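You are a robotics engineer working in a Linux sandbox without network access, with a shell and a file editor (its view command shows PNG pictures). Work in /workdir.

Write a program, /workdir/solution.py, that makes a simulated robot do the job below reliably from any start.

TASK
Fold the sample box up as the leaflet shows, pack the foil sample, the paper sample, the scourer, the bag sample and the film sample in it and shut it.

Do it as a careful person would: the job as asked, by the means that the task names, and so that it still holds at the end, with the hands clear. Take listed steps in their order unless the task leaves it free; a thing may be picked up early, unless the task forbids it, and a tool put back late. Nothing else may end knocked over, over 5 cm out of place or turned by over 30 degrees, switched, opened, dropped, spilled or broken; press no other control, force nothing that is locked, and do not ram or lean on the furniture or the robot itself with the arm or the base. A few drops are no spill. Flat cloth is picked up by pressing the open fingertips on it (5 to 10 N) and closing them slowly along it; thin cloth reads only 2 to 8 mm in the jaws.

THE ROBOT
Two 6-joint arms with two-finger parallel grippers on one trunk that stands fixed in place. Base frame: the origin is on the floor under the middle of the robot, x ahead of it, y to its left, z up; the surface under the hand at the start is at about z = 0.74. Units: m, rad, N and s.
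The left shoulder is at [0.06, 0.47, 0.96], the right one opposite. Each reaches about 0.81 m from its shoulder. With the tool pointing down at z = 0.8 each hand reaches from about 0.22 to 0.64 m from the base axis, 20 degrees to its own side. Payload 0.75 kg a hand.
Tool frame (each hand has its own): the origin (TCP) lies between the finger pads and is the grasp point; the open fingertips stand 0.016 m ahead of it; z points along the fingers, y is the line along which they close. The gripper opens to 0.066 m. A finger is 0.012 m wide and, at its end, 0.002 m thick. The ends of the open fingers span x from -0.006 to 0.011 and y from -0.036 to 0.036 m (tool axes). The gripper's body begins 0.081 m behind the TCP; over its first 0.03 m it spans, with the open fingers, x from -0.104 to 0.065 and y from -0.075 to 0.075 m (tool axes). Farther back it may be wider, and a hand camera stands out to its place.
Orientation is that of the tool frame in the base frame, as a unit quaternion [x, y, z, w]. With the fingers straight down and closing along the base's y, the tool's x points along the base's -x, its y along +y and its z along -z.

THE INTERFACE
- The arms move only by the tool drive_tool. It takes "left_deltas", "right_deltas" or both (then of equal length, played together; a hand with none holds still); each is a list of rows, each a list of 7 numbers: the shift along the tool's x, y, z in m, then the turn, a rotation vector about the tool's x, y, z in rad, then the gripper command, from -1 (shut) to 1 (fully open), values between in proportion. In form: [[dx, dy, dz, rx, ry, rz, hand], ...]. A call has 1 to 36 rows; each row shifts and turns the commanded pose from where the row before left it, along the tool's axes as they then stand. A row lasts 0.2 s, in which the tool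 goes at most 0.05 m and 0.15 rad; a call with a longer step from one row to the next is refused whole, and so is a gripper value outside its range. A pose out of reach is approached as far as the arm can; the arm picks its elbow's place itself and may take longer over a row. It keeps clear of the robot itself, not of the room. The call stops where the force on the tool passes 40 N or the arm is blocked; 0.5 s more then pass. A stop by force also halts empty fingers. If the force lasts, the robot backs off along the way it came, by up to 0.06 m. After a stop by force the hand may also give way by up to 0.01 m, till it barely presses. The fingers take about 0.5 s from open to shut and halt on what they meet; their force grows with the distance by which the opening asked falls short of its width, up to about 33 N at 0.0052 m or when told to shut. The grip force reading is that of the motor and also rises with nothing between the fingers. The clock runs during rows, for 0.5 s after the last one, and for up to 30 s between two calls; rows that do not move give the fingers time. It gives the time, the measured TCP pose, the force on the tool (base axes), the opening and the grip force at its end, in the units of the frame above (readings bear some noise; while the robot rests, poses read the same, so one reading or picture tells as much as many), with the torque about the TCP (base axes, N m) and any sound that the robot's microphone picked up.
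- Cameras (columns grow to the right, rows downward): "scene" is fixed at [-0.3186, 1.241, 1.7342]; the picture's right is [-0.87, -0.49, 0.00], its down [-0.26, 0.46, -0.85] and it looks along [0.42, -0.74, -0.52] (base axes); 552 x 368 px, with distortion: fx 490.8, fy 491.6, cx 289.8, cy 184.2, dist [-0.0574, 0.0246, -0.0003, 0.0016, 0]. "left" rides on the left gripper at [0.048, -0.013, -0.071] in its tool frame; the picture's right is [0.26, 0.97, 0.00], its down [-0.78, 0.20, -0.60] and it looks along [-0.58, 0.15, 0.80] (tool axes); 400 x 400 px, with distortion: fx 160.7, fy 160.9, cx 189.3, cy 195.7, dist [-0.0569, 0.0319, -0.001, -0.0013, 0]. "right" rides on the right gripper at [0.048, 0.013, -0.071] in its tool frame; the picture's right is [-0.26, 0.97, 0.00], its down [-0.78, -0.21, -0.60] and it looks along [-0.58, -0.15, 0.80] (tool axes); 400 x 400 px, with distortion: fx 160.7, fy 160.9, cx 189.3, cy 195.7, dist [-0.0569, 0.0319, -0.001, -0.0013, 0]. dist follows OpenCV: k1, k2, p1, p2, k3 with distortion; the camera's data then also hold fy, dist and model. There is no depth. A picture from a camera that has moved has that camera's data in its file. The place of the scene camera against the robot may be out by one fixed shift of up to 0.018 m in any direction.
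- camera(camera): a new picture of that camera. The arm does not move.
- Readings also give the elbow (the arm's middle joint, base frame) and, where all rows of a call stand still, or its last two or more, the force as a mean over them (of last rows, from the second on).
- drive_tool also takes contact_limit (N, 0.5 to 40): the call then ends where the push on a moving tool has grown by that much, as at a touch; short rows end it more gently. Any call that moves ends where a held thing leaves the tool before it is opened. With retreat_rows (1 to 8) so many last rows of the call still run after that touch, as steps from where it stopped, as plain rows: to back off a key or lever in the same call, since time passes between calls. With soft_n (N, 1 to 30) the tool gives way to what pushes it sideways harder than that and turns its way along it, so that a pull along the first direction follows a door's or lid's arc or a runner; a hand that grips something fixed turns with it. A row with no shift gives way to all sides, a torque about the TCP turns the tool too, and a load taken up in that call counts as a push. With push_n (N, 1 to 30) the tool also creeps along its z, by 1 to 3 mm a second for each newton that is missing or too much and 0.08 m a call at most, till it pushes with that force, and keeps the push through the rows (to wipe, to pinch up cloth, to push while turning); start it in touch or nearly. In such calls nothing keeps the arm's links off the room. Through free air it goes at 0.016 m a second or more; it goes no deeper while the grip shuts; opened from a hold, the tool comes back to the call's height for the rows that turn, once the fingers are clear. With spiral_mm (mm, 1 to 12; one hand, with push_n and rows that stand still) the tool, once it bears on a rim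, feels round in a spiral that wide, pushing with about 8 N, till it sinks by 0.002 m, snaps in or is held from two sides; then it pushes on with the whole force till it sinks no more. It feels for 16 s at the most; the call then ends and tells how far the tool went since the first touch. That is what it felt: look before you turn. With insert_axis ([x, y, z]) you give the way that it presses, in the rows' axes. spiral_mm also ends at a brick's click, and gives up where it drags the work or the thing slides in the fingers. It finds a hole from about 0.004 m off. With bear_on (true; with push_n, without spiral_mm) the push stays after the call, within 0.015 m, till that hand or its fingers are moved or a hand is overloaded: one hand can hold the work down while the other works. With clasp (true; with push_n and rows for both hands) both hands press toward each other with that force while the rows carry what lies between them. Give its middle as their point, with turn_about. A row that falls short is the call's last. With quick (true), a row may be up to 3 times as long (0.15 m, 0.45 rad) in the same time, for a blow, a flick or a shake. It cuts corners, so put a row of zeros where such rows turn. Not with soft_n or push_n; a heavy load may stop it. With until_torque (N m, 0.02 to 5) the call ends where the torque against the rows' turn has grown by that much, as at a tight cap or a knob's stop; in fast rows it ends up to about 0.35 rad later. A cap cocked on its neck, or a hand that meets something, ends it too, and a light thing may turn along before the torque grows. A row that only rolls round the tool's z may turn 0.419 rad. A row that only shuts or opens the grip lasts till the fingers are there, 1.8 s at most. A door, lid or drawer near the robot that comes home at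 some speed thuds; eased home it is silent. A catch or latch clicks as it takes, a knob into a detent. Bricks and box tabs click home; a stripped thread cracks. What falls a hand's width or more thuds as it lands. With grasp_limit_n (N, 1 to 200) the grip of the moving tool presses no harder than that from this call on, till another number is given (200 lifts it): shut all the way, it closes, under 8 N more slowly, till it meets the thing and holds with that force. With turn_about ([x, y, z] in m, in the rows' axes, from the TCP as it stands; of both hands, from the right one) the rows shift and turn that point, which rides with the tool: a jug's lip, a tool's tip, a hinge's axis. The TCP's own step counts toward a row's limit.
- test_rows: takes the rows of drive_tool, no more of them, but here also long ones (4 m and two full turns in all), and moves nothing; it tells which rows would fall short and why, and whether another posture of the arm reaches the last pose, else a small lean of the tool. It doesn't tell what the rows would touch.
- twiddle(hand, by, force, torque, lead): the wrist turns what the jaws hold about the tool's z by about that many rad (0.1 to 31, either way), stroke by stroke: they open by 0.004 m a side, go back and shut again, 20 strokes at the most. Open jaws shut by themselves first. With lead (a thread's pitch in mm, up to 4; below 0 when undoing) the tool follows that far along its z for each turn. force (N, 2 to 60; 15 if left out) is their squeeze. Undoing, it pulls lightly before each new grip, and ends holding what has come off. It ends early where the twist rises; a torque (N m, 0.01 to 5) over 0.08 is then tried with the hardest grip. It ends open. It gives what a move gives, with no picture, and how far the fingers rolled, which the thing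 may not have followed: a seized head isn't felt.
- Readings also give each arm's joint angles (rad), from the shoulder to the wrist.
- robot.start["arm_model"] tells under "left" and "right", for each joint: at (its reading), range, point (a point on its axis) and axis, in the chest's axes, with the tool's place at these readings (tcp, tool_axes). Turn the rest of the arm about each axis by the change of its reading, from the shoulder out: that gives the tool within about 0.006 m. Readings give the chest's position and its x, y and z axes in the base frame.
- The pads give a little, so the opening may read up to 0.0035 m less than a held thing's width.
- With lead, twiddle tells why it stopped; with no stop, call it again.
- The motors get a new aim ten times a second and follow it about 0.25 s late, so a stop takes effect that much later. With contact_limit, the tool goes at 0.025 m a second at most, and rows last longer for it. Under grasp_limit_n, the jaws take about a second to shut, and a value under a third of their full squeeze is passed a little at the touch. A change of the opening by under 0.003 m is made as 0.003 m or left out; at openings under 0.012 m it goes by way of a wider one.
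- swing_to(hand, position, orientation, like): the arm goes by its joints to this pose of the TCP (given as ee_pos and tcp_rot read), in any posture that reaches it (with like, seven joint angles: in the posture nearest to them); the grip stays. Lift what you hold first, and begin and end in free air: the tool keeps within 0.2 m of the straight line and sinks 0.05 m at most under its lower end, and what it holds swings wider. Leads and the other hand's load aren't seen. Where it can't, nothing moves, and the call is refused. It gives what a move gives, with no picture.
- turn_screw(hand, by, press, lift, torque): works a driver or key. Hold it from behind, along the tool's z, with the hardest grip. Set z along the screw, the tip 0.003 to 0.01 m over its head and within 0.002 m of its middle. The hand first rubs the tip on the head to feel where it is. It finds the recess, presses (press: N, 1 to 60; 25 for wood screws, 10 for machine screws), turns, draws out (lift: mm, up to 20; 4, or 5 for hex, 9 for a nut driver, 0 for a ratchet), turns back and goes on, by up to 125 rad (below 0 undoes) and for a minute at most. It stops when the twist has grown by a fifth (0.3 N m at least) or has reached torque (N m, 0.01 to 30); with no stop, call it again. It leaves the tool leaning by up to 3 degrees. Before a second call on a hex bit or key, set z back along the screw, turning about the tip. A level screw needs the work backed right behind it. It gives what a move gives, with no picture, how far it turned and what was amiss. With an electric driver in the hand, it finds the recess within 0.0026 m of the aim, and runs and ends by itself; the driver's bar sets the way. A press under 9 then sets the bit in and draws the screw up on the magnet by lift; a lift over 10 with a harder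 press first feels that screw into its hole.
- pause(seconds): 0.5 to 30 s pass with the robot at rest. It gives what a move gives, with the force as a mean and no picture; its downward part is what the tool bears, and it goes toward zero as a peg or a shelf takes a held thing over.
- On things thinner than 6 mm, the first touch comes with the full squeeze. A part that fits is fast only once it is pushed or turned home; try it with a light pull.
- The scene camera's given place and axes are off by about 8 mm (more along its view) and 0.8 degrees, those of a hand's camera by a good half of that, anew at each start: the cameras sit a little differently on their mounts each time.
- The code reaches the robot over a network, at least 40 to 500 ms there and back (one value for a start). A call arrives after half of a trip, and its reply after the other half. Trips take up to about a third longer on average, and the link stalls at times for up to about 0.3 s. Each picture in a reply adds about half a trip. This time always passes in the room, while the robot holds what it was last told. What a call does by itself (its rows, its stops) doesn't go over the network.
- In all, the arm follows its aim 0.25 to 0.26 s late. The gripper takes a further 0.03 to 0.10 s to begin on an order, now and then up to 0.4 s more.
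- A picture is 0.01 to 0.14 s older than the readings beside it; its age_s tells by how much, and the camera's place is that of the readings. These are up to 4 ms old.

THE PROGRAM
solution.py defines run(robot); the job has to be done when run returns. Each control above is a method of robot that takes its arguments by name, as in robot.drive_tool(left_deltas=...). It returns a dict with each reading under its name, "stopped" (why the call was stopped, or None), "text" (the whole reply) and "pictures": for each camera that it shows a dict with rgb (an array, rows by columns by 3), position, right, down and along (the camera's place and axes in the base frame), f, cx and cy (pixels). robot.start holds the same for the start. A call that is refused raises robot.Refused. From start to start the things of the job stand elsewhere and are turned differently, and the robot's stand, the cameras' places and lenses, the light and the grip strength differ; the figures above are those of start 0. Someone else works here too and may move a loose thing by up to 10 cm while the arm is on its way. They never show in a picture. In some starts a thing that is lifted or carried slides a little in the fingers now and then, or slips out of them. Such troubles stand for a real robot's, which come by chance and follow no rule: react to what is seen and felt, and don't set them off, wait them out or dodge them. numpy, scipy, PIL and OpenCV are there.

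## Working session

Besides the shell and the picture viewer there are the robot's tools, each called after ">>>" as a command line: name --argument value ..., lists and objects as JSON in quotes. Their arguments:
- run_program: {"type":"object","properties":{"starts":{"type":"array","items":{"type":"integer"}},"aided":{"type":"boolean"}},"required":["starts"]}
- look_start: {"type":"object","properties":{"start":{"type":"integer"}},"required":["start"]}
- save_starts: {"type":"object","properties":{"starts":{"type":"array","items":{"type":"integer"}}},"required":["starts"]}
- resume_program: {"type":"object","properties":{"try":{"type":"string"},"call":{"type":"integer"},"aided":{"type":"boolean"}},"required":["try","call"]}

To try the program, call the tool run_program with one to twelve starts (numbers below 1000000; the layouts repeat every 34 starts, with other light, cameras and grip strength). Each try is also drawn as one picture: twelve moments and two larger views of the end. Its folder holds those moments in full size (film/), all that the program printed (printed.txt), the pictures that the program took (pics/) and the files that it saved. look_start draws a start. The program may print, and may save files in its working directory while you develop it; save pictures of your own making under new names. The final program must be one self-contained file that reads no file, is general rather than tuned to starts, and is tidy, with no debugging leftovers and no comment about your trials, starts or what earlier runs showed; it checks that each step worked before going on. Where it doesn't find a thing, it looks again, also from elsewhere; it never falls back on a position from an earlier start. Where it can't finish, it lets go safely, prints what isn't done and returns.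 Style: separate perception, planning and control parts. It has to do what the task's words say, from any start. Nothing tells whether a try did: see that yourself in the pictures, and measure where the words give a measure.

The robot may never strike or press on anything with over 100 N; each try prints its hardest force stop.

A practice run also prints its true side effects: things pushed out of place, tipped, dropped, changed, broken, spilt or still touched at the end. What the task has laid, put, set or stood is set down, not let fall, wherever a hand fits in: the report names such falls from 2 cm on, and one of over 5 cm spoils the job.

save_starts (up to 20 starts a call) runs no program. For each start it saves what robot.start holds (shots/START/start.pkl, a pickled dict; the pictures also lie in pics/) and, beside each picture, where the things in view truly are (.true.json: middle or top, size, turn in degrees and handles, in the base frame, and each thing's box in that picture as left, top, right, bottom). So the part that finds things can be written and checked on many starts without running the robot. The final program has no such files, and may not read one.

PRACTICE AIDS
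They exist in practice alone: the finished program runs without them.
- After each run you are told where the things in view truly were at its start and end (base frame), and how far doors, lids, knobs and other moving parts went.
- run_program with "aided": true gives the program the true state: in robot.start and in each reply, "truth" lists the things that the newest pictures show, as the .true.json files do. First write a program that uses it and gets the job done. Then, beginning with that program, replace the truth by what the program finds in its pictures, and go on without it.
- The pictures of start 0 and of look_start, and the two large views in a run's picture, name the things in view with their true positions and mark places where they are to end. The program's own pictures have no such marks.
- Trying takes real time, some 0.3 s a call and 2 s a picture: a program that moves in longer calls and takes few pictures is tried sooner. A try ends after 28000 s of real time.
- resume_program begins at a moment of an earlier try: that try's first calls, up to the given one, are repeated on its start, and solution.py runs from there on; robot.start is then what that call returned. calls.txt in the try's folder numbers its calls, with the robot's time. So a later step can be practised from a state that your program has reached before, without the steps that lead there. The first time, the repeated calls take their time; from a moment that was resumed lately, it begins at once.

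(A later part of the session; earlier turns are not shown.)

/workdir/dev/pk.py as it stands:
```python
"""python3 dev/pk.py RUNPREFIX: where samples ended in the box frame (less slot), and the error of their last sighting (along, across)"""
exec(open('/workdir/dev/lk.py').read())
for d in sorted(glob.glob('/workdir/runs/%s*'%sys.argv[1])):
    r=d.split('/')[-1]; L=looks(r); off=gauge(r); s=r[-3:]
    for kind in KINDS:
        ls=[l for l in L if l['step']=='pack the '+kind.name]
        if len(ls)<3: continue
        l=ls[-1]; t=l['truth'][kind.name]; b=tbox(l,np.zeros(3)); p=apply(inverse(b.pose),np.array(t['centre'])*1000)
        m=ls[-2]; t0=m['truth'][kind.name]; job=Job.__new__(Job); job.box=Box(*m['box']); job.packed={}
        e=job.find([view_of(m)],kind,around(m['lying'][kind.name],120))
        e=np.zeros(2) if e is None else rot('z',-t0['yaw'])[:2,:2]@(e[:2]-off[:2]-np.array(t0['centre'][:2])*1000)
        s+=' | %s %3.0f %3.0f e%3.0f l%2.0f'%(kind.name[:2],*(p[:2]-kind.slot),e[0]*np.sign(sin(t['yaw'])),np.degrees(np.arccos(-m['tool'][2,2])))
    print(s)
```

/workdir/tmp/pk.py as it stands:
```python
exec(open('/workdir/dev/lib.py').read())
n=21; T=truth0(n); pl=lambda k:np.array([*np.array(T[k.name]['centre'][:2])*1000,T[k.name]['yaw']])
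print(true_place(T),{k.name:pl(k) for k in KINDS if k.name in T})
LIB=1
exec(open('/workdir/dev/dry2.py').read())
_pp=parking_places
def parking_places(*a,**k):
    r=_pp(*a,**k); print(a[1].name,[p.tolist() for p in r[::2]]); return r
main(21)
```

```bash
cd /workdir && cat src/e_moves.py
```

```text
# ------------------------------------------------------------------------------------------------------
# Moves on the box
# ------------------------------------------------------------------------------------------------------

Hold = namedtuple("Hold", "spot azimuth lean spin force gap")
ROLL_AT = -55               # where along the front wall it is pinched: at one tab, with room to press over the other


def hold_down(arm, box, hold):
    """Presses the fingertips on the card so that the box stays put while the other hand works."""
    rotation = aim(hold.azimuth, hold.lean, hold.spin)
    high, low = (fingertip_at(box.pose, (*hold.spot, z), rotation, lowest_edge(rotation)) for z in (110, CARD))
    arm.swing(high)
    arm.move(low, gap=hold.gap, step=25)
    arm.stay(press=hold.force)


def drag(box, place, spots, press=16):
    """Slides the box to a place with each arm's open fingertips pressed on its spot."""
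    def at(part, spot, z=CARD):
        return fingertip_at(on_table(*(box.place + (place - box.place) * part)), (*spot, z), DOWN)

    for arm, spot in spots.items():
        arm.swing(at(0, spot, 90))
        arm.opening = OPEN
    move_together({arm: [at(0, spot)] for arm, spot in spots.items()})
    for arm in spots:
        arm.push = -press * UP
    move_together({arm: [arm.goal] for arm in spots})
    for arm, spot in spots.items():
        way = (at(1, spot) - at(0, spot))[:3, 3]
        arm.push += 0.35 * press * way / (np.linalg.norm(way) + 5)
    routes = {arm: [shift(*(arm.pose - arm.goal)[:2, 3]) @ at(part, spot) for part in (0.25, 0.5, 0.75, 1)]
              for arm, spot in spots.items()}
    move_together(routes, step=12, turn=0.04)
    for _ in range(2):
        lags = {arm: (route[-1] - arm.pose)[:2, 3] for arm, route in routes.items()}
        if max(np.linalg.norm(lag) for lag in lags.values()) > 4:
            move_together({arm: [shift(*np.clip(lag, -10, 10)) @ arm.goal] for arm, lag in lags.items()}, step=8)
    for arm in spots:
        arm.restart()
    move_together({arm: [arm.goal, shift(z=2) @ arm.goal, shift(z=90) @ arm.goal] for arm in spots})


def lift(arm, box, name, along, flip, top, squeeze, inset=None):
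    """Breaks the crease of a flat panel: one finger presses beside the crease, the other levers up the edge."""
    panel, width = PANELS[name], panel_width(name)
    wide = OPEN if inset is None else width + inset
    tight, edge = wide - 16, panel.hinge + width
    base = box.pose @ frame(rot("z", panel.outward))

    def beside(out, z):
        return straddle(base, 0, (edge + out, along, z), -6, wide, flip, 1)

    def at(z, tilt):
        return straddle(base, 0, (edge - wide + 1.5, along, z), tilt, wide - 2, flip, -1)

    arm.swing(above(arm, beside(5, 20), 75))
    arm.opening = wide
    arm.descend(*(beside(5, z) for z in (20, 8, 0)))
    arm.push, out = -3 * UP, 5
    for _ in range(4):
        short = arm.fingertip(base, flip)[0] - (edge - 1.5)
        if short > 1:
            out -= min(short + 1, 6)
            arm.move(beside(out, 0), step=3)
    edge = arm.fingertip(base, flip)[0] - 0.5
    arm.push = -(18 + squeeze / 2) * UP - squeeze / 2 * base[:3, 0]
    arm.follow([(at(CARD + 2, -4.5), wide), (at(CARD, -3), wide)])
    arm.follow([(at(CARD, -2.5), tight)], wait=3, grasp_limit_n=0.65 * squeeze)
    for tilts in ([-2, -1.5, -1, -0.5, 0, 1, 2, 3.5, 5, 7.5, 10, 12.5, 15], range(18, 31, 3), range(33, top + 1, 3)):
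        arm.follow([(at(CARD + 2 * sin(max(tilt, 0)), tilt), tight) for tilt in tilts], grasp_limit_n=squeeze)
        if arm.gap < tight + 2:
            break
    arm.follow([(at(z, tilts[-1]), gap) for z, gap in ((6, tight), (10, tight), (14, OPEN), (20, OPEN), (30, OPEN))], press=0)
    arm.move(at(90, 0))


class Scoop:
    """Poses for turning a panel over with the outer finger of the open hand, and the first part of that move."""

    def __init__(self, arm, box, name, along, flip, lean=0):
        self.arm, self.box, self.name, self.along, self.flip, self.lean = arm, box, name, along, flip, lean
        self.panel, self.width = PANELS[name], panel_width(name)

    def at(self, out, up, tilt=-5):
        point = (self.panel.hinge + out, self.along, up)
        return straddle(self.box.pose, self.panel.outward, point, tilt, OPEN, self.flip, 1, self.lean)

    def around(self, angle, radius):
        return self.at(radius * cos(angle), radius * sin(angle) + CARD / 2)

    def angle(self):
        """The panel's angle, from where the finger is."""
        out, _, up = self.arm.fingertip(self.box.pose @ frame(rot("z", self.panel.outward)), self.flip)
        arm = np.array([out - self.panel.hinge, up - CARD / 2])
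        return bearing(arm) + np.degrees(2.5 / np.linalg.norm(arm))

    def get_behind(self, height):
        self.arm.swing(self.at(self.width + 8, 90))
        self.arm.opening = OPEN
        self.arm.descend(self.at(self.width + 8, max(25, height + 15)), self.at(self.width + 8, height))

    def start(self):
        """Slides the finger under the raised edge and takes the panel up to 60 degrees."""
        now, width = self.box.angles[self.name], self.width
        low = np.clip(width * sin(0.6 * now) - 8, 2, 0.54 * width)
        self.get_behind(low)
        self.arm.move(*(self.at(width * cos(angle) - 5, np.clip(width * sin(angle) - 13, low, 0.54 * width))
                        for angle in (now, 25, 35, 45, 60) if angle >= now), step=8)
        self.arm.correct(0.6)


def overfold(arm, holder, box, name, along, flip, top, lean=0):
    """Turns a lifted panel far over, so that it springs back to about upright.

    The hard last part goes straight down, which keeps the joints' friction out of the force reading.
    """
    scoop, held_at = Scoop(arm, box, name, along, flip, lean), holder.pose
    size = scoop.width / 55.4
    scoop.start()
    arm.move(*(scoop.at(out * size, up * size) for out, up in ((4, 44), (-17, 41), (-37, 31))), step=15)
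    scoop.box = box.changed(box.place + np.r_[(holder.pose - held_at)[:2, 3], 0])
    for _ in range(4):
        if scoop.angle() < top - 2.5:
            arm.correct()
            arm.move(scoop.around(top - 3, 35), step=10)
    arm.relax()
    arm.move(scoop.at(-22 * size, 42 * size), scoop.at(8, 44 * size), scoop.at(14, 95), step=25)


def crease_flap(arm, box, top=112):
    """Turns the lifted flap only just past upright: it has to keep its spring to hold the lid shut."""
    scoop = Scoop(arm, box, "flap", 0, -1)
    scoop.start()
    arm.move(scoop.at(2, 32), scoop.around(top - 4, 36), step=12)
    for _ in range(2):
        if scoop.angle() < top - 4:
            arm.correct()
            arm.move(arm.goal, step=10)
    arm.relax()
    arm.move(scoop.at(10, 40), scoop.at(34, 44), scoop.at(38, 95), step=25)


def ear_direction(name, angle):
    """The direction in which an ear of an upright side points."""
    return np.array([-ENDS[name.split()[0]] * sin(angle), np.sign(PANELS[name].outward) * cos(angle), 0])


def ear_root(name):
    return np.array([ENDS[name.split()[0]] * 109, np.sign(PANELS[name].outward) * 85.6, 0])


def twist_ear(arm, box, name, top=145):
    """Pinches an ear from above and turns it inward, over the edge of the flat wall beside it."""
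    now, depth, outward = box.angles[name], 39, np.sign(ear_root(name)) * [1, 0, 0]
    leaning = depth * cos(box.angles[PANELS[name].parent]) * outward
    clear = 6 * outward + 3 * UP        # tips the side outward, so that the ear's foot passes over the floor's edge

    def at(angle, z, flip, offset=0):
        along = ear_direction(name, max(angle, -5))
        x, fingers = flip * (cos(12) * along + sin(12) * UP), sin(12) * along - cos(12) * UP
        point = ear_root(name) + offset + 42 * ear_direction(name, angle) + z * UP
        return fingertip_at(box.pose, point, np.array([x, np.cross(fingers, x), fingers]).T)

    def room(flip):
        postures = [arm.joints_for(at(angle, depth, flip)) for angle in np.linspace(now, top, 20)]
        if any(q is None for q in postures):
            return -1
        return Linkage.LIMITS[1, 5] - np.abs(np.unwrap([q[5] for q in postures])).max()

    def turn(first, last):
        angles = np.linspace(first, last, int(abs(last - first) / 7.5) + 2)[1:]
        arm.move(*(at(angle, depth, flip, clear) for angle in angles), turn=0.14)

    flip = max((1, -1), key=room)
    arm.swing(above(arm, at(now, 62, flip, leaning), 38))
    arm.opening = 40
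    arm.descend(at(now, 62, flip, leaning), at(now, depth, flip, leaning))
    arm.stay(gap=0, wait=3, grasp_limit_n=30)
    if arm.gap < 1.2:
        raise Trouble(f"the jaws missed the {name}")
    arm.relax()
    turn(now, top)
    turn(top, 80)
    arm.stay(gap=30, wait=2)
    arm.move(at(80, 85, flip))


def nip_ear(arm, box, name, flip, lean, nip=8):
    """Leads a turned-in ear further round and nips it against its side, so that it springs back to square."""
    side, way = PANELS[name].parent, np.prod(np.sign(ear_root(name)[:2]))
    root = 109 + 45 * max(0.0, cos(box.angles[side]))

    def at(inner, outer, forward, z=39):
        """Pose and gap for the two pads' distances outward, and their distance forward, from the ear's crease."""
        point = (root + outer, way * (85.6 + forward), z)
        return straddle(box.pose, PANELS[side].outward, point, 0, outer - inner, flip, 1, lean), outer - inner

    over, arm.opening = at(-34, 17, 38, 64)
    arm.swing(above(arm, over, 25))
    arm.descend(over, at(-34, 17, 38)[0])
    arm.follow([at(-35, 17, 28), at(-36, 17, 19), at(-38, 17, 10), at(-38, 16, 1), at(-36, 13, -8), at(-32, 8, -16)])
    arm.correct(0.4)
    arm.follow([at(-27, 5, -24), at(-21, 3, -30), at(-15, 1, -34), at(-nip - 3, 0, -36), at(-nip, 0, -36)], wait=2, grasp_limit_n=30)
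    arm.relax()
    arm.follow([at(-20, -2, -30), at(-32, -3, -16), at(-38, -3, 0), at(-38, -3, 4, 60), at(-38, -3, 4, 80), at(-38, -3, 4, 100)])


def front_slope(box):
    """The inner wall's angle to the table."""
    return sum(box.angles[name] for name in ("front wall", "wall top", "inner wall"))


def turn_inner_wall(arm, box):
    """Turns the lifted inner wall over to beyond upright."""
    scoop, now = Scoop(arm, box, "inner wall", 0, 1), front_slope(box)
    width, at = scoop.width, scoop.at
    low = max(width * sin(now) - 11, 2)
    scoop.get_behind(low)
    arm.move(at(width * cos(now) - 8, low),
             *(at(width * cos(angle) - 10, max(low, width * sin(angle) - 9)) for angle in range(25, 66, 10) if angle > now),
             at(-2, 38, 5), at(-14, 35, 14), at(-24, 28, 14), step=8)
    arm.relax()
    arm.move(at(-10, 40, 5), at(20, 40), at(28, 95), step=25)


def hoist_front_wall(arm, box, top=58):
    """Pinches the standing inner wall and pulls it up and over, which breaks the front wall's crease."""
    now, slope = box.angles["front wall"], front_slope(box)

    def at(wall, inner, out=32):
        y, z = np.array([89, CARD / 2]) + 62 * polar(wall) + out * polar(inner)
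        return straddle(box.pose, 90, (y, 0, z), inner - 90, -1, 1, -1)

    arm.swing(shift(z=20) @ at(now, slope, 76))
    arm.move(at(now, slope, 76), at(now, slope, 38), gap=44)
    arm.correct()
    arm.follow([(at(now, slope), 0)], wait=5, grasp_limit_n=12)
    arm.move(*(at(wall, slope + 0.8 * (wall - now)) for wall in np.linspace(now, top, 6)[1:]), step=15)
    arm.follow([(at(top / 2, slope + top / 2 - now), gap) for gap in (0, OPEN)], wait=2)
    arm.move(at(0.4 * top, slope + 0.4 * top - now, 76))


def roll_front_wall(arm, box):
    """Stands the front wall up with one finger behind it, and shuts the jaws to roll the inner wall down inside."""
    now = box.angles["front wall"]

    def at(y, z, tilt=-12, gap=OPEN):
        return straddle(box.pose, 90, (y, ROLL_AT, z), tilt, gap, 1, 1)

    def behind(angle, press):
        y, z = np.array([89, CARD / 2]) + 63 * polar(angle) + CARD / 2 * polar(angle - 90)
        return y - 11 * min(0.21, cos(angle) / sin(angle)) - press, max(z - 11, 2)

    def jaws(angle, height, crease=(89, 63.5), squeeze=0, out=0):
        span = np.array([90.5, height]) - (crease - 45 * polar(angle) + CARD / 2 * polar(angle + 90))
        gap = np.linalg.norm(span)
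        return at(91.5 + out, height, min(bearing(span), 3), gap), max(gap - squeeze, 0)

    y, z = behind(now, -12)
    arm.swing(at(y + 18, 105))
    arm.move(at(y + 18, 95), at(y + 14, z + 30), at(y, z), gap=OPEN)
    arm.correct()
    arm.move(*(at(*behind(angle, press), tilt) for angle, press, tilt in
               ((now, 3, -12), (35, 5, -12), (48, 6, -16), (60, 7, -26), (72, 7, -38)) if angle >= now), step=8)
    for _ in range(3):
        arm.correct()
        arm.move(at(96, 53, -50), step=6)
        if arm.fingertip(box.pose, 1)[1] < 99:
            break
    arm.follow([jaws(angle, z, out=6) for angle, z in ((-38, 53), (-28, 51), (-18, 48), (-8, 43))], press=4, grasp_limit_n=60)
    for stations, press in (([jaws(0, 37, out=6), jaws(7, 32, out=5)], 8), ([jaws(14, 27, out=5), jaws(20, 23, out=4)], 11),
                            ([jaws(28, 17, (88, 63), out=3), jaws(35, 13, (87.5, 63), 0, 2)], 11),
                            ([jaws(42, 13, (87, 62.5), 2, 2), jaws(50, 13, (86.5, 62), 3, 1)], 7)):
        arm.correct(0.4)
        arm.follow(stations, press=press, wait=1)
    arm.follow([jaws(57, 13, (86, 61.5), 4), jaws(65, 13, (85, 60.5), 5), jaws(72, 13, (84, 59.5), 6),
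                jaws(80, 13, (83, 58), 8), jaws(90, 13, (82.3, 57), 10)], press=4, wait=4)


def latch_front_wall(pincher, presser, box):
    """With the rolled wall pinched by one hand, presses its top with the other until the tabs click home."""
    def top(z):
        return fingertip_at(box.pose, (-69, 94, z), aim(86, 80), TIP_EDGES[1])

    link, pinch = pincher.link, pincher.goal
    presser.swing(shift(-20, -50, 30) @ top(100))
    presser.opening = 0
    presser.descend(top(85), top(70), top(64))
    for (squeeze, sway), force in itertools.product(((5, 0), (3, -3), (9, 3), (4, 0)), (14, 22, 28, 32)):
        if force == 14:
            pincher.follow([(box.pose @ shift(y=sway) @ inverse(box.pose) @ pinch, 0)], press=6, wait=3, grasp_limit_n=squeeze)
        presser.follow([(top(60), 0)], press=force, wait=2)
        if link.clicked:
            break
    presser.stay(press=14)
    pincher.stay(gap=30, press=0, wait=3)
    if link.clicked:
        presser.follow([(top(59), 0)], press=26, wait=2)
        pincher.rise(100)
    else:
        pincher.follow([(straddle(box.pose, 90, (96, ROLL_AT, z), tilt, OPEN, 1, 1), OPEN)
                        for z, tilt in ((15, 0), (20, -12), (30, -25), (45, -38), (55, -50), (75, -50), (105, -35))])
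    presser.follow([(top(80), 0)], press=0, wait=2)
    presser.move(shift(0, -50, 80) @ presser.goal)


def shift_box(arm, box, place):
    """Slides the box to a place by its latched front wall."""
    def at(place, z):
        return straddle(on_table(*place), 90, (85.6, 0, z), 0, -1, 1, -1)

    arm.swing(at(box.place, 120))
    arm.opening = 40
    arm.descend(at(box.place, 70), at(box.place, 38))
    arm.stay(gap=0, wait=5, grasp_limit_n=12)
    arm.move(at(place, 38), step=10, turn=0.04)
    arm.correct()
    arm.move(arm.goal)
    arm.stay(gap=40, wait=2)
    arm.relax()
    arm.rise(90)


def lid_point(angle, out, up=0.0):
    """y and z of a point on the lid, `out` from its crease, with the back wall raised first and then the lid turned."""
    return np.array([-89, CARD / 2]) + 55 * polar(180 - min(angle, 90)) + out * polar(180 - angle) + up * polar(90 - angle)


def hoist_back_wall(arm, box, top=62):
    """Pinches the near wing and pulls the lid up by it, which breaks the back wall's crease."""
    now = box.angles["back wall"]

    def at(angle, up=28):
        return box.pose @ frame(aim(90, 15 + 11 * angle / top - angle, 180), (-104.4, *lid_point(angle, 52, up)))

    arm.swing(at(now, 110))
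    arm.opening = 36
    arm.descend(at(now, 72), at(now, 50), at(now, 31))
    arm.correct()
    arm.follow([(at(now), 0)], wait=7, grasp_limit_n=12)
    for angles in np.split(np.linspace(now, top, 7)[1:], 2):
        arm.move(*map(at, angles), step=25)
        arm.correct(0.6)
    arm.relax()
    arm.move(at(0.68 * top), at(0.35 * top))
    arm.stay(gap=36, wait=2)
    arm.move(at(0.35 * top, 110))


def shut_lid(tucker, raiser, box):
    """One hand raises the lid from behind and lowers it; the other steadies the box, then tucks the flap in."""
    def lid(angle):
        y, z = lid_point(angle, np.interp(angle, [10, 40, 95], [138, 115, 60]), -CARD)
        gap = np.interp(angle, [40, 85], [0, OPEN])
        tilt = min(56, np.degrees(np.arccos(np.clip((y + 91.5) / 67, -1, 1)))) if angle > 90 else 56
        return straddle(box.pose, 90, (y, 0, z), tilt, gap, 1, 1), gap

    def finger(y, z):
        return fingertip_at(box.pose, (0, y, z), aim(-85, 72))

    def flap(angle, out):
        return finger(*lid_point(155, 168) + out * polar(25 - angle) + 4 * polar(115 - angle))

    tucker.swing(finger(100, 110))
    tucker.opening = 0
    tucker.descend(finger(78, 85), finger(78, 72), finger(78, 63))
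    tucker.follow([(finger(78, 62), 0)], press=12)

    first = min(box.angles["back wall"], 40) - 8
    under = lid(first)[0]
    raiser.swing(shift(0, -90, 100) @ under)
    raiser.move(shift(0, -70, 20) @ under, under, gap=0)
    raiser.follow([lid(angle) for angle in np.linspace(first, 90, 17)[1:]])
    raiser.follow([lid(angle) for angle in range(95, 141, 5)])
    raiser.correct()
    raiser.follow([lid(angle) for angle in np.linspace(140, 155, 5)[1:]])

    tucker.follow([(finger(78, 64), 0)], press=0)
    tucker.move(finger(100, 72), finger(132, 84), finger(128, 125), flap(25, 36))
    tucker.correct()
    tucker.move(*(flap(angle, 31) for angle in (50, 65, 80, 92, 105)), step=10)
    tucker.correct(0.7)
    move_together({tucker: [finger(73, 90), finger(74, 80), finger(76, 71)],
                   raiser: [lid(angle)[0] for angle in (161, 166, 171)]}, step=6)
    tucker.move(finger(110, 78))

    raiser.follow([lid(angle) for angle in (173, 176, 179)])
    raiser.follow([lid(180)], press=8, wait=2)
    raiser.follow([lid(178)], press=0)
    raiser.move(shift(0, -20, 70) @ lid(180)[0])
    raiser.move(shift(0, -90, 10) @ raiser.goal)
    tucker.descend(finger(78, 72), finger(78, 63))
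    tucker.follow([(finger(78, 61), 0)], press=22, wait=2)
    tucker.rise(70)
```

```bash
cd /workdir && cat src/f_job.py
```

```text
# ======================================================================================================
# The job
# ======================================================================================================

# The box is worked on at three places, each within reach of both hands: near the robot for its far side,
# further out for the other creases, and in between for packing.
FAR_STATION, MAIN_STATION, PACK_STATION = np.array([(335, 25, -1), (420, 30, -3), (390, 30, 0)], float)
PLACED, STRAYED = (10, 14, 4), (15, 20, 6.5)      # how near to its station it is put, and how far it may stray
PARKED = {"left": frame(aim(-30, 10), (360, 330, 980)), "right": frame(aim(30, 10), (360, -330, 980))}

# Tool poses (x, y, height, azimuth, lean, spin) over the flat blank that differ enough to show each joint's error.
CALIBRATION_POSES = {
    "left": [(370, 80, 270, 0, 0, 0), (300, -60, 200, -90, 30, 180), (360, 230, 300, -60, 60, -165),
             (460, 220, 140, -90, 45, -150), (310, 110, 170, -135, 60, -165), (310, 60, 200, -150, 60, -15),
             (390, 160, 110, -120, 60, 0), (320, 220, 110, -75, 30, 30), (440, 30, 170, 0, 60, 135),
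             (460, 70, 110, -15, 45, 180)],
    "right": [(370, -80, 270, 0, 0, 0), (340, -90, 300, 150, 60, 180), (410, -250, 140, 90, 60, -135),
              (340, -250, 140, 45, 15, 90), (300, 10, 140, 90, 45, 90), (380, -230, 110, 90, 60, 105),
              (320, -10, 110, 120, 60, 15), (450, -150, 170, 150, 15, -15), (400, -60, 170, -30, 45, 165),
              (460, -190, 300, 0, 45, -105)]}

# Views for finding samples (x, y, azimuth, lean): first the usual ones, then those for when one is missing.
SURVEYS = {"left": ([(450, 240, 90, 5), (450, 400, 90, 15)], [(580, 310, 45, 25), (330, 310, 90, 10), (420, 90, -45, 15)]),
           "right": ([(450, -310, -90, 5), (450, -450, -90, 15), (450, -590, -90, 35)],
                     [(580, -420, -60, 25), (330, -420, -90, 15), (420, -170, 45, 10), (400, -40, 45, 20)])}
SURVEY_AREAS = {"left": (220, 790, -60, 520), "right": (220, 790, -700, 120)}

# Views of the box, one from over the part of interest and one from across the box: the share of that part's x
# and the distance along y from it at which the view is aimed, and the tool's distance, azimuth, lean and spin.
BOX_VIEWS = {"left": [(0.4, 30, 255, -40, 18, 35), (-0.35, 20, 235, -90, 30, 0)],
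             "right": [(0.4, -30, 255, 40, 18, -35), (-0.35, -20, 235, 90, 30, 0)]}

SidePlan = namedtuple("SidePlan", "station flip lift_at top sweep_at lean front_hold back_hold")
SIDE_PLANS = {
    "far": SidePlan(FAR_STATION, 1, 62, 39, 55, -20, Hold((-32, -47), 90, 27, 0, 24, 50), Hold((-30, 45), -90, 33, 0, 14, 50)),
    "near": SidePlan(MAIN_STATION, -1, -55, 36, -50, 10, Hold((12, -55), 70, 30, 180, 25, 4), Hold((24, 25), -65, 32, -90, 16, 4))}
FRONT_HOLD = Hold((0, -55), 90, 28, 180, 20, 4)
LID_HOLD = Hold((10, -120), -85, 46, 0, 24, 2)
EAR_GRIPS = {"far front ear": (1, -12), "far back ear": (-1, 12), "near front ear": (-1, 10), "near back ear": (1, -5)}
FLOOR_HOLD = Hold((0, -10), -90, 28, 180, 20, 2)
LIFTED = 10.5               # a panel raised by this angle has room for a finger under its edge


class Job:
    """The steps of the job, each repeated until a look shows that it has worked."""

    def __init__(self, robot):
        self.link = Link(robot)
        self.arms = self.link.arms
        self.left, self.right = self.arms.values()
        self.roles = dict.fromkeys(HANDS, "working")      # or "parked", or the Hold that it keeps
        self.table_hues = dict.fromkeys(HANDS)
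        self.surveys = {}
        self.box = Box((400, 10, 0))
        self.station = None                               # where the box is to be worked on
        self.lying = {}                                   # places of the samples on the table
        self.packed = {}                                  # poses, in the box frame, of those in the box
        self.latched = False

    def steps(self):
        yield "find the blank and calibrate the arms", self.calibrate_arms
        yield "find the samples", self.find_samples
        yield "clear a space to work in", self.clear_space
        for end in ENDS:
            yield f"place the blank for its {end} side", lambda end=end: self.place_box(SIDE_PLANS[end].station)
            yield f"fold up the {end} side", lambda end=end: self.fold_side(end)
            yield f"fold in the {end} ears", lambda end=end: self.fold_ears(end)
        yield "raise the front wall", self.raise_front_wall
        yield "roll the inner wall over and latch it", self.latch_inner_wall
        yield "place the box for its lid", lambda: self.place_box(MAIN_STATION)
        yield "crease the lid's wings and flap", self.fold_wings_and_flap
        yield "raise the back wall", self.raise_back_wall
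        yield "place the box for packing", lambda: self.place_box(PACK_STATION)
        for kind in KINDS:
            yield f"pack the {kind.name}", lambda kind=kind: self.pack(kind)
        yield "shut the lid", self.shut

    def until(self, done, action, tries=4, loose=None):
        """Repeats an action until it has had its effect. After a mishap the hands back off and look afresh."""
        reason, shaken = "it did not take", False
        for attempt in range(tries + 1):
            try:
                if shaken:
                    self.back_off()
                    if loose is not None:
                        self.overview(loose)
                    shaken = False
                if done():
                    return
                if attempt < tries:
                    action()
            except Trouble as trouble:
                reason, shaken = str(trouble), True
                print("Backing off:", reason)
        raise Trouble(reason)

    # ---- who does what

    def other(self, arm):
        return self.right if arm is self.left else self.left

    def free(self, arm):
        """Ends an arm's hold, if it has one, so that it can work."""
        if isinstance(self.roles[arm.hand], Hold):
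            arm.rise(100)
        self.roles[arm.hand] = "working"
        return arm

    def park(self, arm):
        if self.roles[arm.hand] != "parked":
            self.free(arm).swing(PARKED[arm.hand])
            self.roles[arm.hand] = "parked"

    def alone(self, arm):
        """An arm, with the other one out of its way."""
        self.park(self.other(arm))
        return self.free(arm)

    def helped(self, arm, hold):
        """An arm, with the other one holding the box down for it."""
        helper = self.other(arm)
        if self.roles[helper.hand] != hold:
            self.park(arm)
            hold_down(self.free(helper), self.box, hold)
            self.roles[helper.hand] = hold
        return self.free(arm)

    def back_off(self):
        """Lets go of the card and takes both hands up and away."""
        for arm in self.arms.values():
            if self.roles[arm.hand] != "parked":
                self.roles[arm.hand], arm.carrying = "working", None
                arm.restart()
                arm.stay(gap=min(OPEN, arm.gap + 14), wait=2)
                arm.rise(max(5.0, TABLE + 150 - arm.goal[2, 3]))
        for arm in self.arms.values():
            self.park(arm)

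    # ---- looking

    def view(self, arm):
        return arm.photograph(self.table_hues[arm.hand])[0]

    def box_views(self, arm, panels):
        """Views of the box that favour these panels."""
        middles = [apply(inverse(self.box.pose) @ pose, [*PANELS[name].outline.mean(0), 0])
                   for name, pose in zip(PANELS, self.box.frames()) if name in panels]
        x, y, _ = np.mean(middles or [(0, -60 * arm.sign, 0)], 0)
        views = []
        for share, offset, height, *orientation in BOX_VIEWS[arm.hand]:
            pose = self.box.pose @ view_pose((share * x, 0.7 * y + offset, 0), aim(*orientation), height)
            arm.swing(drawn_in(arm, pose, 570))
            views.append(self.view(arm))
        return views

    def update_box(self, views, loose):
        box = track_box(views, self.box, loose)
        if box_agreement(views, box) < 0.85:
            searched = track_box(views, search_box(views, self.box, 120, 30), loose)
            box = max(box, searched, key=lambda box: box_agreement(views, box))
            if box_agreement(views, box) < 0.7:
                raise Trouble("the box does not look as it should")
        ears = [name for name in loose if name.endswith(" ear") and box.angles[name] > -15 and loose[name][1] > 90]
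        self.box = box.changed(angles={ear: angle_by_contrast(views, box, ear, -15, 110) for ear in ears})

    def look(self, arm, loose=None, expected=None):
        """Measures the box's place, and the creases in `loose` within their ranges."""
        self.box = self.box.changed(angles=expected)
        self.update_box(self.box_views(arm, loose or {}), loose or {})

    def overview(self, loose):
        views = [view for arm in self.arms.values() for view in self.box_views(self.alone(arm), loose)]
        self.update_box(views, loose)

    def calibrate_arms(self):
        """Finds each arm's errors from views of the flat blank. If that is moved meanwhile, the views are retaken."""
        for _ in range(3):
            shots, misfits = [], []
            for hand, poses in CALIBRATION_POSES.items():
                arm, found = self.alone(self.arms[hand]), False
                for x, y, height, *orientation in poses:
                    try:
                        arm.swing(frame(aim(*orientation), (x, y, TABLE + height)))
                    except Trouble:
                        continue
                    if arm.gap < OPEN - 3:
                        arm.stay(gap=OPEN, wait=2)
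                    view, q = arm.photograph(self.table_hues[hand])
                    guess = self.box if found else search_box([view], self.box, 130, 42)
                    edges = match_blank(view, guess)
                    if edges is not None:
                        self.table_hues[hand], found = view.table_hue, True
                        shots.append((arm, q, view, edges))
                        self.box, misfits = calibrate(shots, guess)
            good = [shot for shot, misfit in zip(shots, misfits) if misfit < 1]
            if all(sum(shot[0] is arm for shot in good) >= 7 for arm in self.arms.values()):
                self.box, _ = calibrate(good, self.box)
                return
            for arm in self.arms.values():
                arm.errors = np.zeros(18)
        raise Trouble("the views of the blank do not agree")

    def survey(self, arm, spots):
        views = []
        for x, y, *orientation in spots:
            arm.swing(view_pose((x, y, TABLE), aim(*orientation), 270))
            views.append(self.view(arm))
        return views

    def find(self, views, kind, area):
        """A sample's place within an area, where it may also lie on or in the box; None if the views don't show it."""
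        clues = [Clues(view, kind, self.box, self.packed) for view in views]
        place = find_sample(clues, area)
        base = 0 if place is None else self.resting(kind, place)[2, 3] - kind.pose(place)[2, 3]
        return find_sample(clues, around(place, 70), base) if base else place

    def seek(self, kinds):
        """Looks over one side of the table for these samples, from more places if one is missing."""
        arm, views = self.alone(self.arms[kinds[0].hand]), []
        for spots in SURVEYS[arm.hand]:
            views += self.survey(arm, spots)
            if arm is self.right:
                arm.barriers = [LEAFLET, wall_obstacle(find_wall(views))]
            found = {kind: self.find(views, kind, SURVEY_AREAS[arm.hand]) for kind in kinds}
            if all(place is not None for place in found.values()):
                self.surveys[arm.hand] = views
                self.lying.update(found)
                return
        raise Trouble("cannot find the " + " or the ".join(kind.name for kind in kinds if found[kind] is None))

    def find_samples(self):
        for hand in reversed(HANDS):
            kinds = [kind for kind in KINDS if kind.hand == hand]
            self.until(lambda: kinds[0] in self.lying, lambda: self.seek(kinds), 2)

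    def spot(self, arm, kind):
        """Looks for a sample from where the hand is. Tells how far it lies from where it was thought to."""
        known = self.lying[kind]
        place = self.find([self.view(arm)], kind, around(known, 120))
        if place is None:
            self.seek([kind])
            return np.inf
        place[2] = known[2] + wrap(place[2] - known[2], 180)
        self.lying[kind] = place
        return np.linalg.norm(place - known)

    # ---- carrying samples

    def packed_obstacles(self):
        return [sample_obstacle(kind, self.box.pose @ pose) for kind, pose in self.packed.items()]

    def sample_obstacles(self, without):
        lying = [sample_obstacle(kind, kind.pose(place)) for kind, place in self.lying.items() if kind is not without]
        return lying + self.packed_obstacles()

    def resting(self, kind, place):
        return resting_pose(kind, place, box_obstacles(self.box) + self.packed_obstacles())

    def plan(self, kind, places, rough):
        arm, source = self.arms[kind.hand], self.resting(kind, self.lying[kind])
        obstacles = FURNITURE + arm.barriers + box_obstacles(self.box) + self.sample_obstacles(kind)
        return plan_carry(arm, kind, source, [self.resting(kind, place) for place in places], obstacles, rough)

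    def carry(self, kind, plan, height, aside=(0, 0)):
        """Takes a sample to the plan's target. Tells whether it did; if the sample has moved, it doesn't."""
        arm = self.alone(self.arms[kind.hand])

        def take():
            return self.resting(kind, self.lying[kind]) @ plan.grip.take

        arm.opening = opening_for(kind)
        arm.glide(lookout(arm, take()))
        if self.spot(arm, kind) > 18:
            return False
        for _ in range(3):
            arm.move(above(arm, take(), 42))
            off = self.spot(arm, kind)
            if off > 18:
                return False
            if off < 4:
                break
        try:
            pick_up(arm, kind, take())
            set_down(arm, plan.target @ plan.grip.held, height, aside)
        finally:
            if arm.carrying:        # the way was barred: it goes back to where it lay
                arm.restart()
                set_down(arm, take(), height)
        self.lying[kind] = np.r_[plan.target[:2, 3], bearing(plan.target[:2, 0])]
        return True

    def set_aside(self, kind, barred):
        """Moves a sample to a free place within easy reach."""
        arm = self.arms[kind.hand]
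        places = parking_places(arm, kind, self.lying[kind], self.sample_obstacles(kind), barred,
                                lambda points: shows_bare_table(self.surveys[kind.hand], points))
        plan = self.plan(kind, places, True)
        if plan is None:
            raise Trouble(f"there is no way to take the {kind.name}")
        if self.carry(kind, plan, 70):
            self.spot(arm, kind)

    def clear_space(self):
        barred = keep_out([self.box.place, FAR_STATION, MAIN_STATION])
        for kind in reversed(KINDS):
            self.until(lambda: clearances(footprint(kind, self.lying[kind]), barred).min() > 0,
                       lambda: self.set_aside(kind, barred), 5)

    def pack(self, kind):
        def settle(pose):
            self.packed[kind] = inverse(self.box.pose) @ pose
            del self.lying[kind]

        def action():
            arm, source = self.alone(self.arms[kind.hand]), self.resting(kind, self.lying[kind])
            slot = apply(self.box.pose, (*kind.slot, 0))[:2]
            plan = self.plan(kind, [np.r_[slot, self.box.place[2] + turn] for turn in (90, -90)], False)
            if lies_inside(kind, source, self.box) and (plan is None or distance(source, plan.target) < 12):
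                settle(source)
            elif plan is None:
                self.set_aside(kind, keep_out([self.box.place] * 2))
            elif self.carry(kind, plan, 118 if arm is self.left else 168, 10 * self.box.pose[:2, 1]):
                if Clues(self.view(arm), kind, self.box, self.packed).show(plan.target):
                    settle(plan.target)
                else:
                    self.seek([kind])

        self.until(lambda: kind in self.packed, action, 8, {"back wall": (0, 44)})

    # ---- folding

    def drag_box(self):
        def easy_spot(arm, ys):
            def cost(spot):
                poses = [fingertip_at(on_table(*place), (*spot, CARD), DOWN) for place in (self.box.place, self.station)]
                awkward = max(max(arm.stretch(pose) - 535, abs(pose[0, 3] - 385) - 95, 0) for pose in poses)
                return awkward + (abs(spot[0]) - 2 * abs(spot[1])) / 20

            return min(itertools.product(range(-60, 61, 20), ys), key=cost)

        flat_to = 165 if front_slope(self.box) < 8 else 105 if self.box.angles["front wall"] < 5 else 45
        rows = {self.left: range(45, flat_to + 1, 15), self.right: range(-270, -179, 15)}
        drag(self.box, self.station, {self.free(arm): easy_spot(arm, ys) for arm, ys in rows.items()})

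    def box_within(self, tolerance):
        return (np.abs(self.box.place - self.station) < tolerance).all()

    def place_box(self, station):
        def action():
            if self.latched:
                shift_box(self.alone(self.left), self.box, station)
            else:
                self.drag_box()
            self.box = self.box.changed(station)
            self.look(self.alone(self.left))

        self.station = station
        self.look(self.alone(self.left))
        self.until(lambda: self.box_within(PLACED), action, 6, {})

    def work(self, done, action, loose, tries=4):
        """Repeats a move on the box until it has had its effect, putting the box back first whenever it has strayed."""
        def placed_action():
            nonlocal tolerance
            if not self.box_within(tolerance):
                self.place_box(self.station)
            tolerance = PLACED      # after a mishap, the next try starts from the exact place
            action()
            tolerance = STRAYED

        tolerance = STRAYED
        self.until(done, placed_action, tries, loose)

    def raise_edge(self, arm, name, along, flip, top, inset=None):
        """Lifts a flat panel's edge far enough for a finger to get under it, squeezing harder if it slips."""
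        def action():
            squeeze, aside = next(variants)
            lift(self.alone(arm), self.box, name, along + aside, flip, top, squeeze, inset)
            self.look(arm, loose, {name: 15})

        loose, variants = {name: (0, 44)}, iter([(9, 0), (12, 0), (14, -10), (16, 10), (11, -5), (18, 5)])
        self.work(lambda: self.box.angles[name] > LIFTED, action, loose, 6)

    def fold_side(self, end):
        def action():
            overfold(self.helped(self.left, plan.front_hold), self.right, self.box, side, plan.sweep_at, plan.flip, 163, plan.lean)
            self.look(self.left, loose, {side: 86, **dict.fromkeys(ears, -25)})

        plan, side, ears = SIDE_PLANS[end], f"{end} side", [f"{end} front ear", f"{end} back ear"]
        loose = {side: (0, 110), **dict.fromkeys(ears, (-60, 20))}
        self.raise_edge(self.left, side, plan.lift_at, plan.flip, plan.top)
        self.work(lambda: self.box.angles[side] > 80, action, loose)

    def fold_ears(self, end):
        plan = SIDE_PLANS[end]
        for arm, ear, hold in ((self.left, f"{end} front ear", plan.front_hold), (self.right, f"{end} back ear", plan.back_hold)):
            def action():
                if self.box.angles[ear] < 58:
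                    twist_ear(self.helped(arm, hold), self.box, ear)
                    self.look(arm, loose, {ear: 76})
                else:
                    nip_ear(self.helped(arm, hold), self.box, ear, *EAR_GRIPS[ear])
                    self.look(arm, loose, {ear: 90})

            loose = {ear: (-60, 110), f"{end} side": (60, 110)}
            self.look(self.helped(arm, hold), {ear: (-60, 20)})
            self.work(lambda: self.box.angles[ear] > 84, action, loose, 7)

    def raise_front_wall(self):
        def turn():
            turn_inner_wall(self.helped(self.left, FRONT_HOLD), self.box)
            self.look(self.left, {"inner wall": (0, 90)}, {"inner wall": 57})

        def hoist():
            hoist_front_wall(self.helped(self.left, FRONT_HOLD), self.box)
            self.look(self.left, loose, {"front wall": 20})

        loose = {"front wall": (0, 50), "inner wall": (0, 90)}
        self.raise_edge(self.left, "inner wall", 0, 1, 45, inset=5)
        self.work(lambda: front_slope(self.box) > 42, turn, loose)
        self.work(lambda: self.box.angles["front wall"] > 14, hoist, loose)

    def latch_inner_wall(self):
        def action():
            if not self.link.clicked:
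                roll_front_wall(self.helped(self.left, FRONT_HOLD), self.box)
                latch_front_wall(self.left, self.free(self.right), self.box)
            if self.link.clicked:
                self.look(self.alone(self.left), {"front wall": (40, 94)}, square)
                self.latched = self.link.clicked = self.box.angles["front wall"] > 78
            if not self.latched:
                self.look(self.alone(self.left), loose, {"front wall": 54, "wall top": 36, "inner wall": 72})

        square = dict.fromkeys(["front wall", "wall top", "inner wall", "far side", "near side", "far front ear", "near front ear"], 90)
        loose, self.link.clicked = {"front wall": (10, 90), "inner wall": (50, 110)}, False
        self.until(lambda: self.latched, action, 4, loose)
        self.box = self.box.changed(angles=square)

    def fold_wings_and_flap(self):
        def fold(name, least, move):
            def action():
                move(self.helped(self.right, LID_HOLD))
                self.look(self.right, loose, {name: least + 12})

            loose = {name: (0, 120)}
            self.work(lambda: self.box.angles[name] > least, action, loose)

        for name, along in (("near wing", 245), ("far wing", -245), ("flap", 0)):
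            self.raise_edge(self.right, name, along, -1, 33)
        fold("near wing", 80, lambda arm: overfold(arm, self.left, self.box, "near wing", 225, -1, 175))
        fold("far wing", 80, lambda arm: overfold(arm, self.left, self.box, "far wing", -225, 1, 175))
        fold("flap", 44, lambda arm: crease_flap(arm, self.box))

    def raise_back_wall(self):
        def action():
            hoist_back_wall(self.helped(self.right, FLOOR_HOLD), self.box)
            self.look(self.right, {"back wall": (0, 44)}, {"back wall": 18})

        self.work(lambda: self.box.angles["back wall"] > 14, action, {"back wall": (0, 60)})

    def shut(self):
        def action():
            self.park(self.right)
            shut_lid(self.free(self.left), self.free(self.right), self.box)
            self.look(self.alone(self.right), loose, {"back wall": 89, "lid": 91, "flap": 88, "far wing": 90, "near wing": 90})

        loose = {"lid": (0, 94), "back wall": (10, 94)}
        self.look(self.alone(self.right))
        self.work(lambda: self.box.angles["back wall"] + self.box.angles["lid"] > 175, action, loose, 3)
        self.park(self.right)


def run(robot):
    job = Job(robot)
    steps = list(job.steps())
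    for number, (name, step) in enumerate(steps):
        try:
            step()
        except Trouble as trouble:
            print(f"Could not {name}: {trouble}.")
            print("Not done:", "; ".join(name for name, _ in steps[number:]))
            with contextlib.suppress(Trouble):
                job.back_off()
            return
    print("The box is folded, packed and shut.")
```

```bash
cd /workdir && cp -r src tmp/src_096 && cat dev/o.sh; python3 dev/pk.py 096; echo; tail -45 runs/096_start57/out.txt
```

```text
# sh dev/o.sh N [FROMSTEP]: compact out.txt of the last N runs, one line a step
for d in $(ls -d /workdir/runs/* | tail -${1:-1}); do echo "== $(basename $d)"; python3 - $d ${2:-3} <<'P'
import sys,re
out=[]; on=False
for l in open(sys.argv[1]+'/out.txt').read().split('\n'):
    m=re.match(r'(\d+) #(\d+) t(\d+) (.*)',l)
    if m:
        on=int(m[1])>=int(sys.argv[2]); name=m[4]
        if on: out.append('%s#%s'%(m[1],m[2]))
    elif l.startswith(('FAILED','end','Trace')): out.append(l[:150]); on=True
    elif on and l.strip():
        l=re.sub(r' \(the readings are.*|; the commanded pose.*| e\(.*?\)| t\d+| a(0\.9[3-9]|1.00)','',l.strip())
        l=re.sub(r'\[(.*?)\]',lambda m:'[%s]'%' '.join('%.0f'%float(x) for x in m[1].split(',')) if 'place' in name or 'roll' in name or 'shut' in name else '',l) if l.startswith('#') and 'STOP' not in l else l
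        if l.startswith('!'): l=l[:50]
        out[-1]+=' |'+re.sub(' +',' ',l)[:110]
print('\n'.join(out))
P
done
t49 | fo   1   0 e -2 l18 | pa   0   2 e -1 l12 | sc  -1   2 e -0 l30 | ba  -2  -4 e  1 l12 | fi  -1  -1 e -3 l12
t51 | fo   0  -2 e  1 l18 | pa  -1   2 e  1 l12 | sc  -2   2 e  3 l30 | ba  -1   4 e  4 l12 | fi  -3   1 e  3 l 6
t52 | fo   0   0 e  0 l18 | pa  -1   3 e -0 l12 | sc  -2   3 e  1 l30 | ba  -1   4 e -1 l18 | fi  -4   5 e -1 l12
t53 | fo  -3   1 e -0 l18 | pa  -2   4 e -1 l12 | sc  -3  -2 e  4 l30 | ba  -1   6 e  3 l12 | fi   0   5 e  1 l12
t54 | fo   0   0 e -1 l18 | pa  -1   3 e -2 l12 | sc  -2  -2 e  2 l30 | ba  -2  -1 e -4 l12 | fi  -2   1 e -5 l 6
t57 | fo   0   1 e  1 l18 | pa  -1  -1 e -2 l18 | sc  -1   0 e  2 l24 | ba   1   0 e  0 l12 | fi  -1   0 e -4 l 6
t58 | fo   1   1 e -0 l18 | pa   0   0 e -1 l12 | sc  -4  -5 e -2 l24 | ba  -4  -2 e  2 l 6 | fi  -1  -2 e  2 l12
t59 | fo   0  -1 e -2 l18 | pa   1   0 e -3 l18 | sc  -4  -1 e  0 l30 | ba  -2   2 e -0 l12 | fi  -2   2 e -2 l 6
t61 | fo   1   0 e -1 l18 | pa  -2   2 e -1 l12 | sc  -5   0 e -3 l30 | ba   0   7 e -2 l18 | fi  -1  -5 e  4 l12
t63 | fo   0   1 e  1 l18 | pa   0  -4 e -2 l18 | sc  -4   3 e  1 l30 | ba   0   5 e -1 l12 | fi  -3   8 e  0 l 6
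t75 | fo  -2   3 e -2 l18 | pa  -2   5 e -3 l12 | sc  -2   2 e  1 l18 | ba  -1   4 e -0 l12 | fi  -1   6 e -1 l12
t80

  #407 t621 [420.6, 30.6, -3.2] e(-4 -1 -0.2) a0.93 ~wt=90/82 ~iw=90/97
12 #407 t621 crease the lid's wings and flap
  #423 t648 [419.8, 29.0, -3.1] e(-5 -2 -0.1) a0.99 ~wt=90/82 nw=2/0
  #440 t676 [423.6, 29.6, -2.2] e(-5 -1 -0.2) a0.99 ~wt=90/82 nw=8/16
  #455 t700 [427.1, 30.1, -1.5] e(-6 -2 -0.5) a0.99 ~wt=90/82 nw=9/17
  #471 t727 [431.1, 30.8, -1.0] e(-6 -2 -0.0) a0.99 ~wt=90/82 nw=29/24
  #488 t752 [426.6, 32.0, -2.9] e(-5 -2 0.1) a0.99 ~wt=90/82 fw=13/16 ~nw=29/24
  #505 t778 [426.5, 33.0, -3.2] e(-6 -2 -0.2) a0.99 ~wt=90/82 ~iw=90/97 f=20/17 ~nw=29/24
  #520 t806 [426.6, 32.9, -2.9] e(-5 -2 0.1) a0.99 ~iw=90/97 nw=88/88
  #531 t829 [427.4, 32.8, -3.3] e(-5 -2 -0.3) a0.99 ~iw=90/97 fw=91/89
  #541 t845 [426.4, 32.4, -3.2] e(-6 -3 -0.2) a0.99 ~iw=90/97 f=56/54
13 #541 t845 raise the back wall
  #561 t880 [426.7, 33.7, -2.8] e(-4 -2 0.2) a0.90 ~wt=90/82 ~iw=90/97 bw=14/16
14 #561 t880 place the box for packing
  #568 t889 [426.4, 34.8, -3.4] e(-5 -1 -0.4) a0.87 ~wt=90/82 ~iw=90/97
  #580 t909 [388.8, 30.2, 0.1] e(-4 -1 0.1) a0.91 ~wt=90/80 ~iw=90/100
15 #580 t909 pack the foil sample
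  #589 pick_up foil sample  g33.0
  #590 STOP stopped in row 6 (left hand): the held thing left the tool; the commanded pose is now the measured one
 ! Backing off: the foil sample has slipped out
  #602 t940 [388.2, 30.0, 0.1] e(-5 -1 0.1) a0.99 ~wt=90/80 bw=15/16
  #612 pick_up foil sample  g33.3
16 #622 t973 pack the paper sample
  #633 pick_up paper sample  g33.3
17 #643 t1008 pack the scourer
  #653 pick_up scourer  g41.1
18 #663 t1044 pack the bag sample
  #672 pick_up bag sample  g25.2
19 #682 t1079 pack the film sample
  #692 pick_up film sample  g25.5
20 #703 t1127 shut the lid
  #707 t1132 [389.8, 29.0, 0.2] e(-5 -2 0.2) a0.96 ~wt=90/80 ~iw=90/100
  #738 t1182 [389.8, 29.0, 0.2] e(-4 -82 1.2) a0.00 ~wt=90/80 ~iw=90/100 bw=89/44 ld=91/19 ~f=88/53
 ! Backing off: the box does not look as it should
  #750 t1196 [389.8, 29.0, 0.2] e(-15 -99 -1.8) a0.06 ~wt=90/80 ~iw=90/100 bw=89/37 ld=91/18 ~f=88/54
 ! Backing off: the box does not look as it should
  #762 t1210 [399.0, 125.8, 1.5] e(-6 -2 -0.5) a0.83 ~wt=90/80 ~iw=90/100 bw=49/32 ld=-3/15 ~f=88/52
  #767 t1216 [400.3, 126.1, 2.4] e(-5 -2 0.4) a0.95 ~wt=90/80 ~iw=90/100 ~ld=-3/13 ~f=88/49
  #779 t1238 [390.9, 30.9, -1.6] e(-6 1 -1.6) a0.89 ~wt=90/78 ~iw=90/101 ~ld=-3/13 ~f=88/49
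  #789 STOP stopped in row 4 (right hand): the force on the tool passed its limit at 40 N (the readings are from after the stop); the commande
 ! Backing off: stopped in row 4 (right hand): the force on the tool passed its limit at 40 N (the readings are from after the stop); the commanded pose is now the me
  #804 t1278 [390.9, 30.9, -1.6] e(-23 -37 0.4) a0.02 ~wt=90/81 bw=49/34 ld=-3/17 ~f=88/54 ~nw=90/85
 ! Backing off: the box does not look as it should
FAILED the box does not look as it should
end #805 t1278 fw=90 wt=81 iw=98 bw=34 ld=17 f=54 fs=89 ffe=90 fbe=91 fw=89 ns=91 nfe=90 nbe=91 nw=85
```

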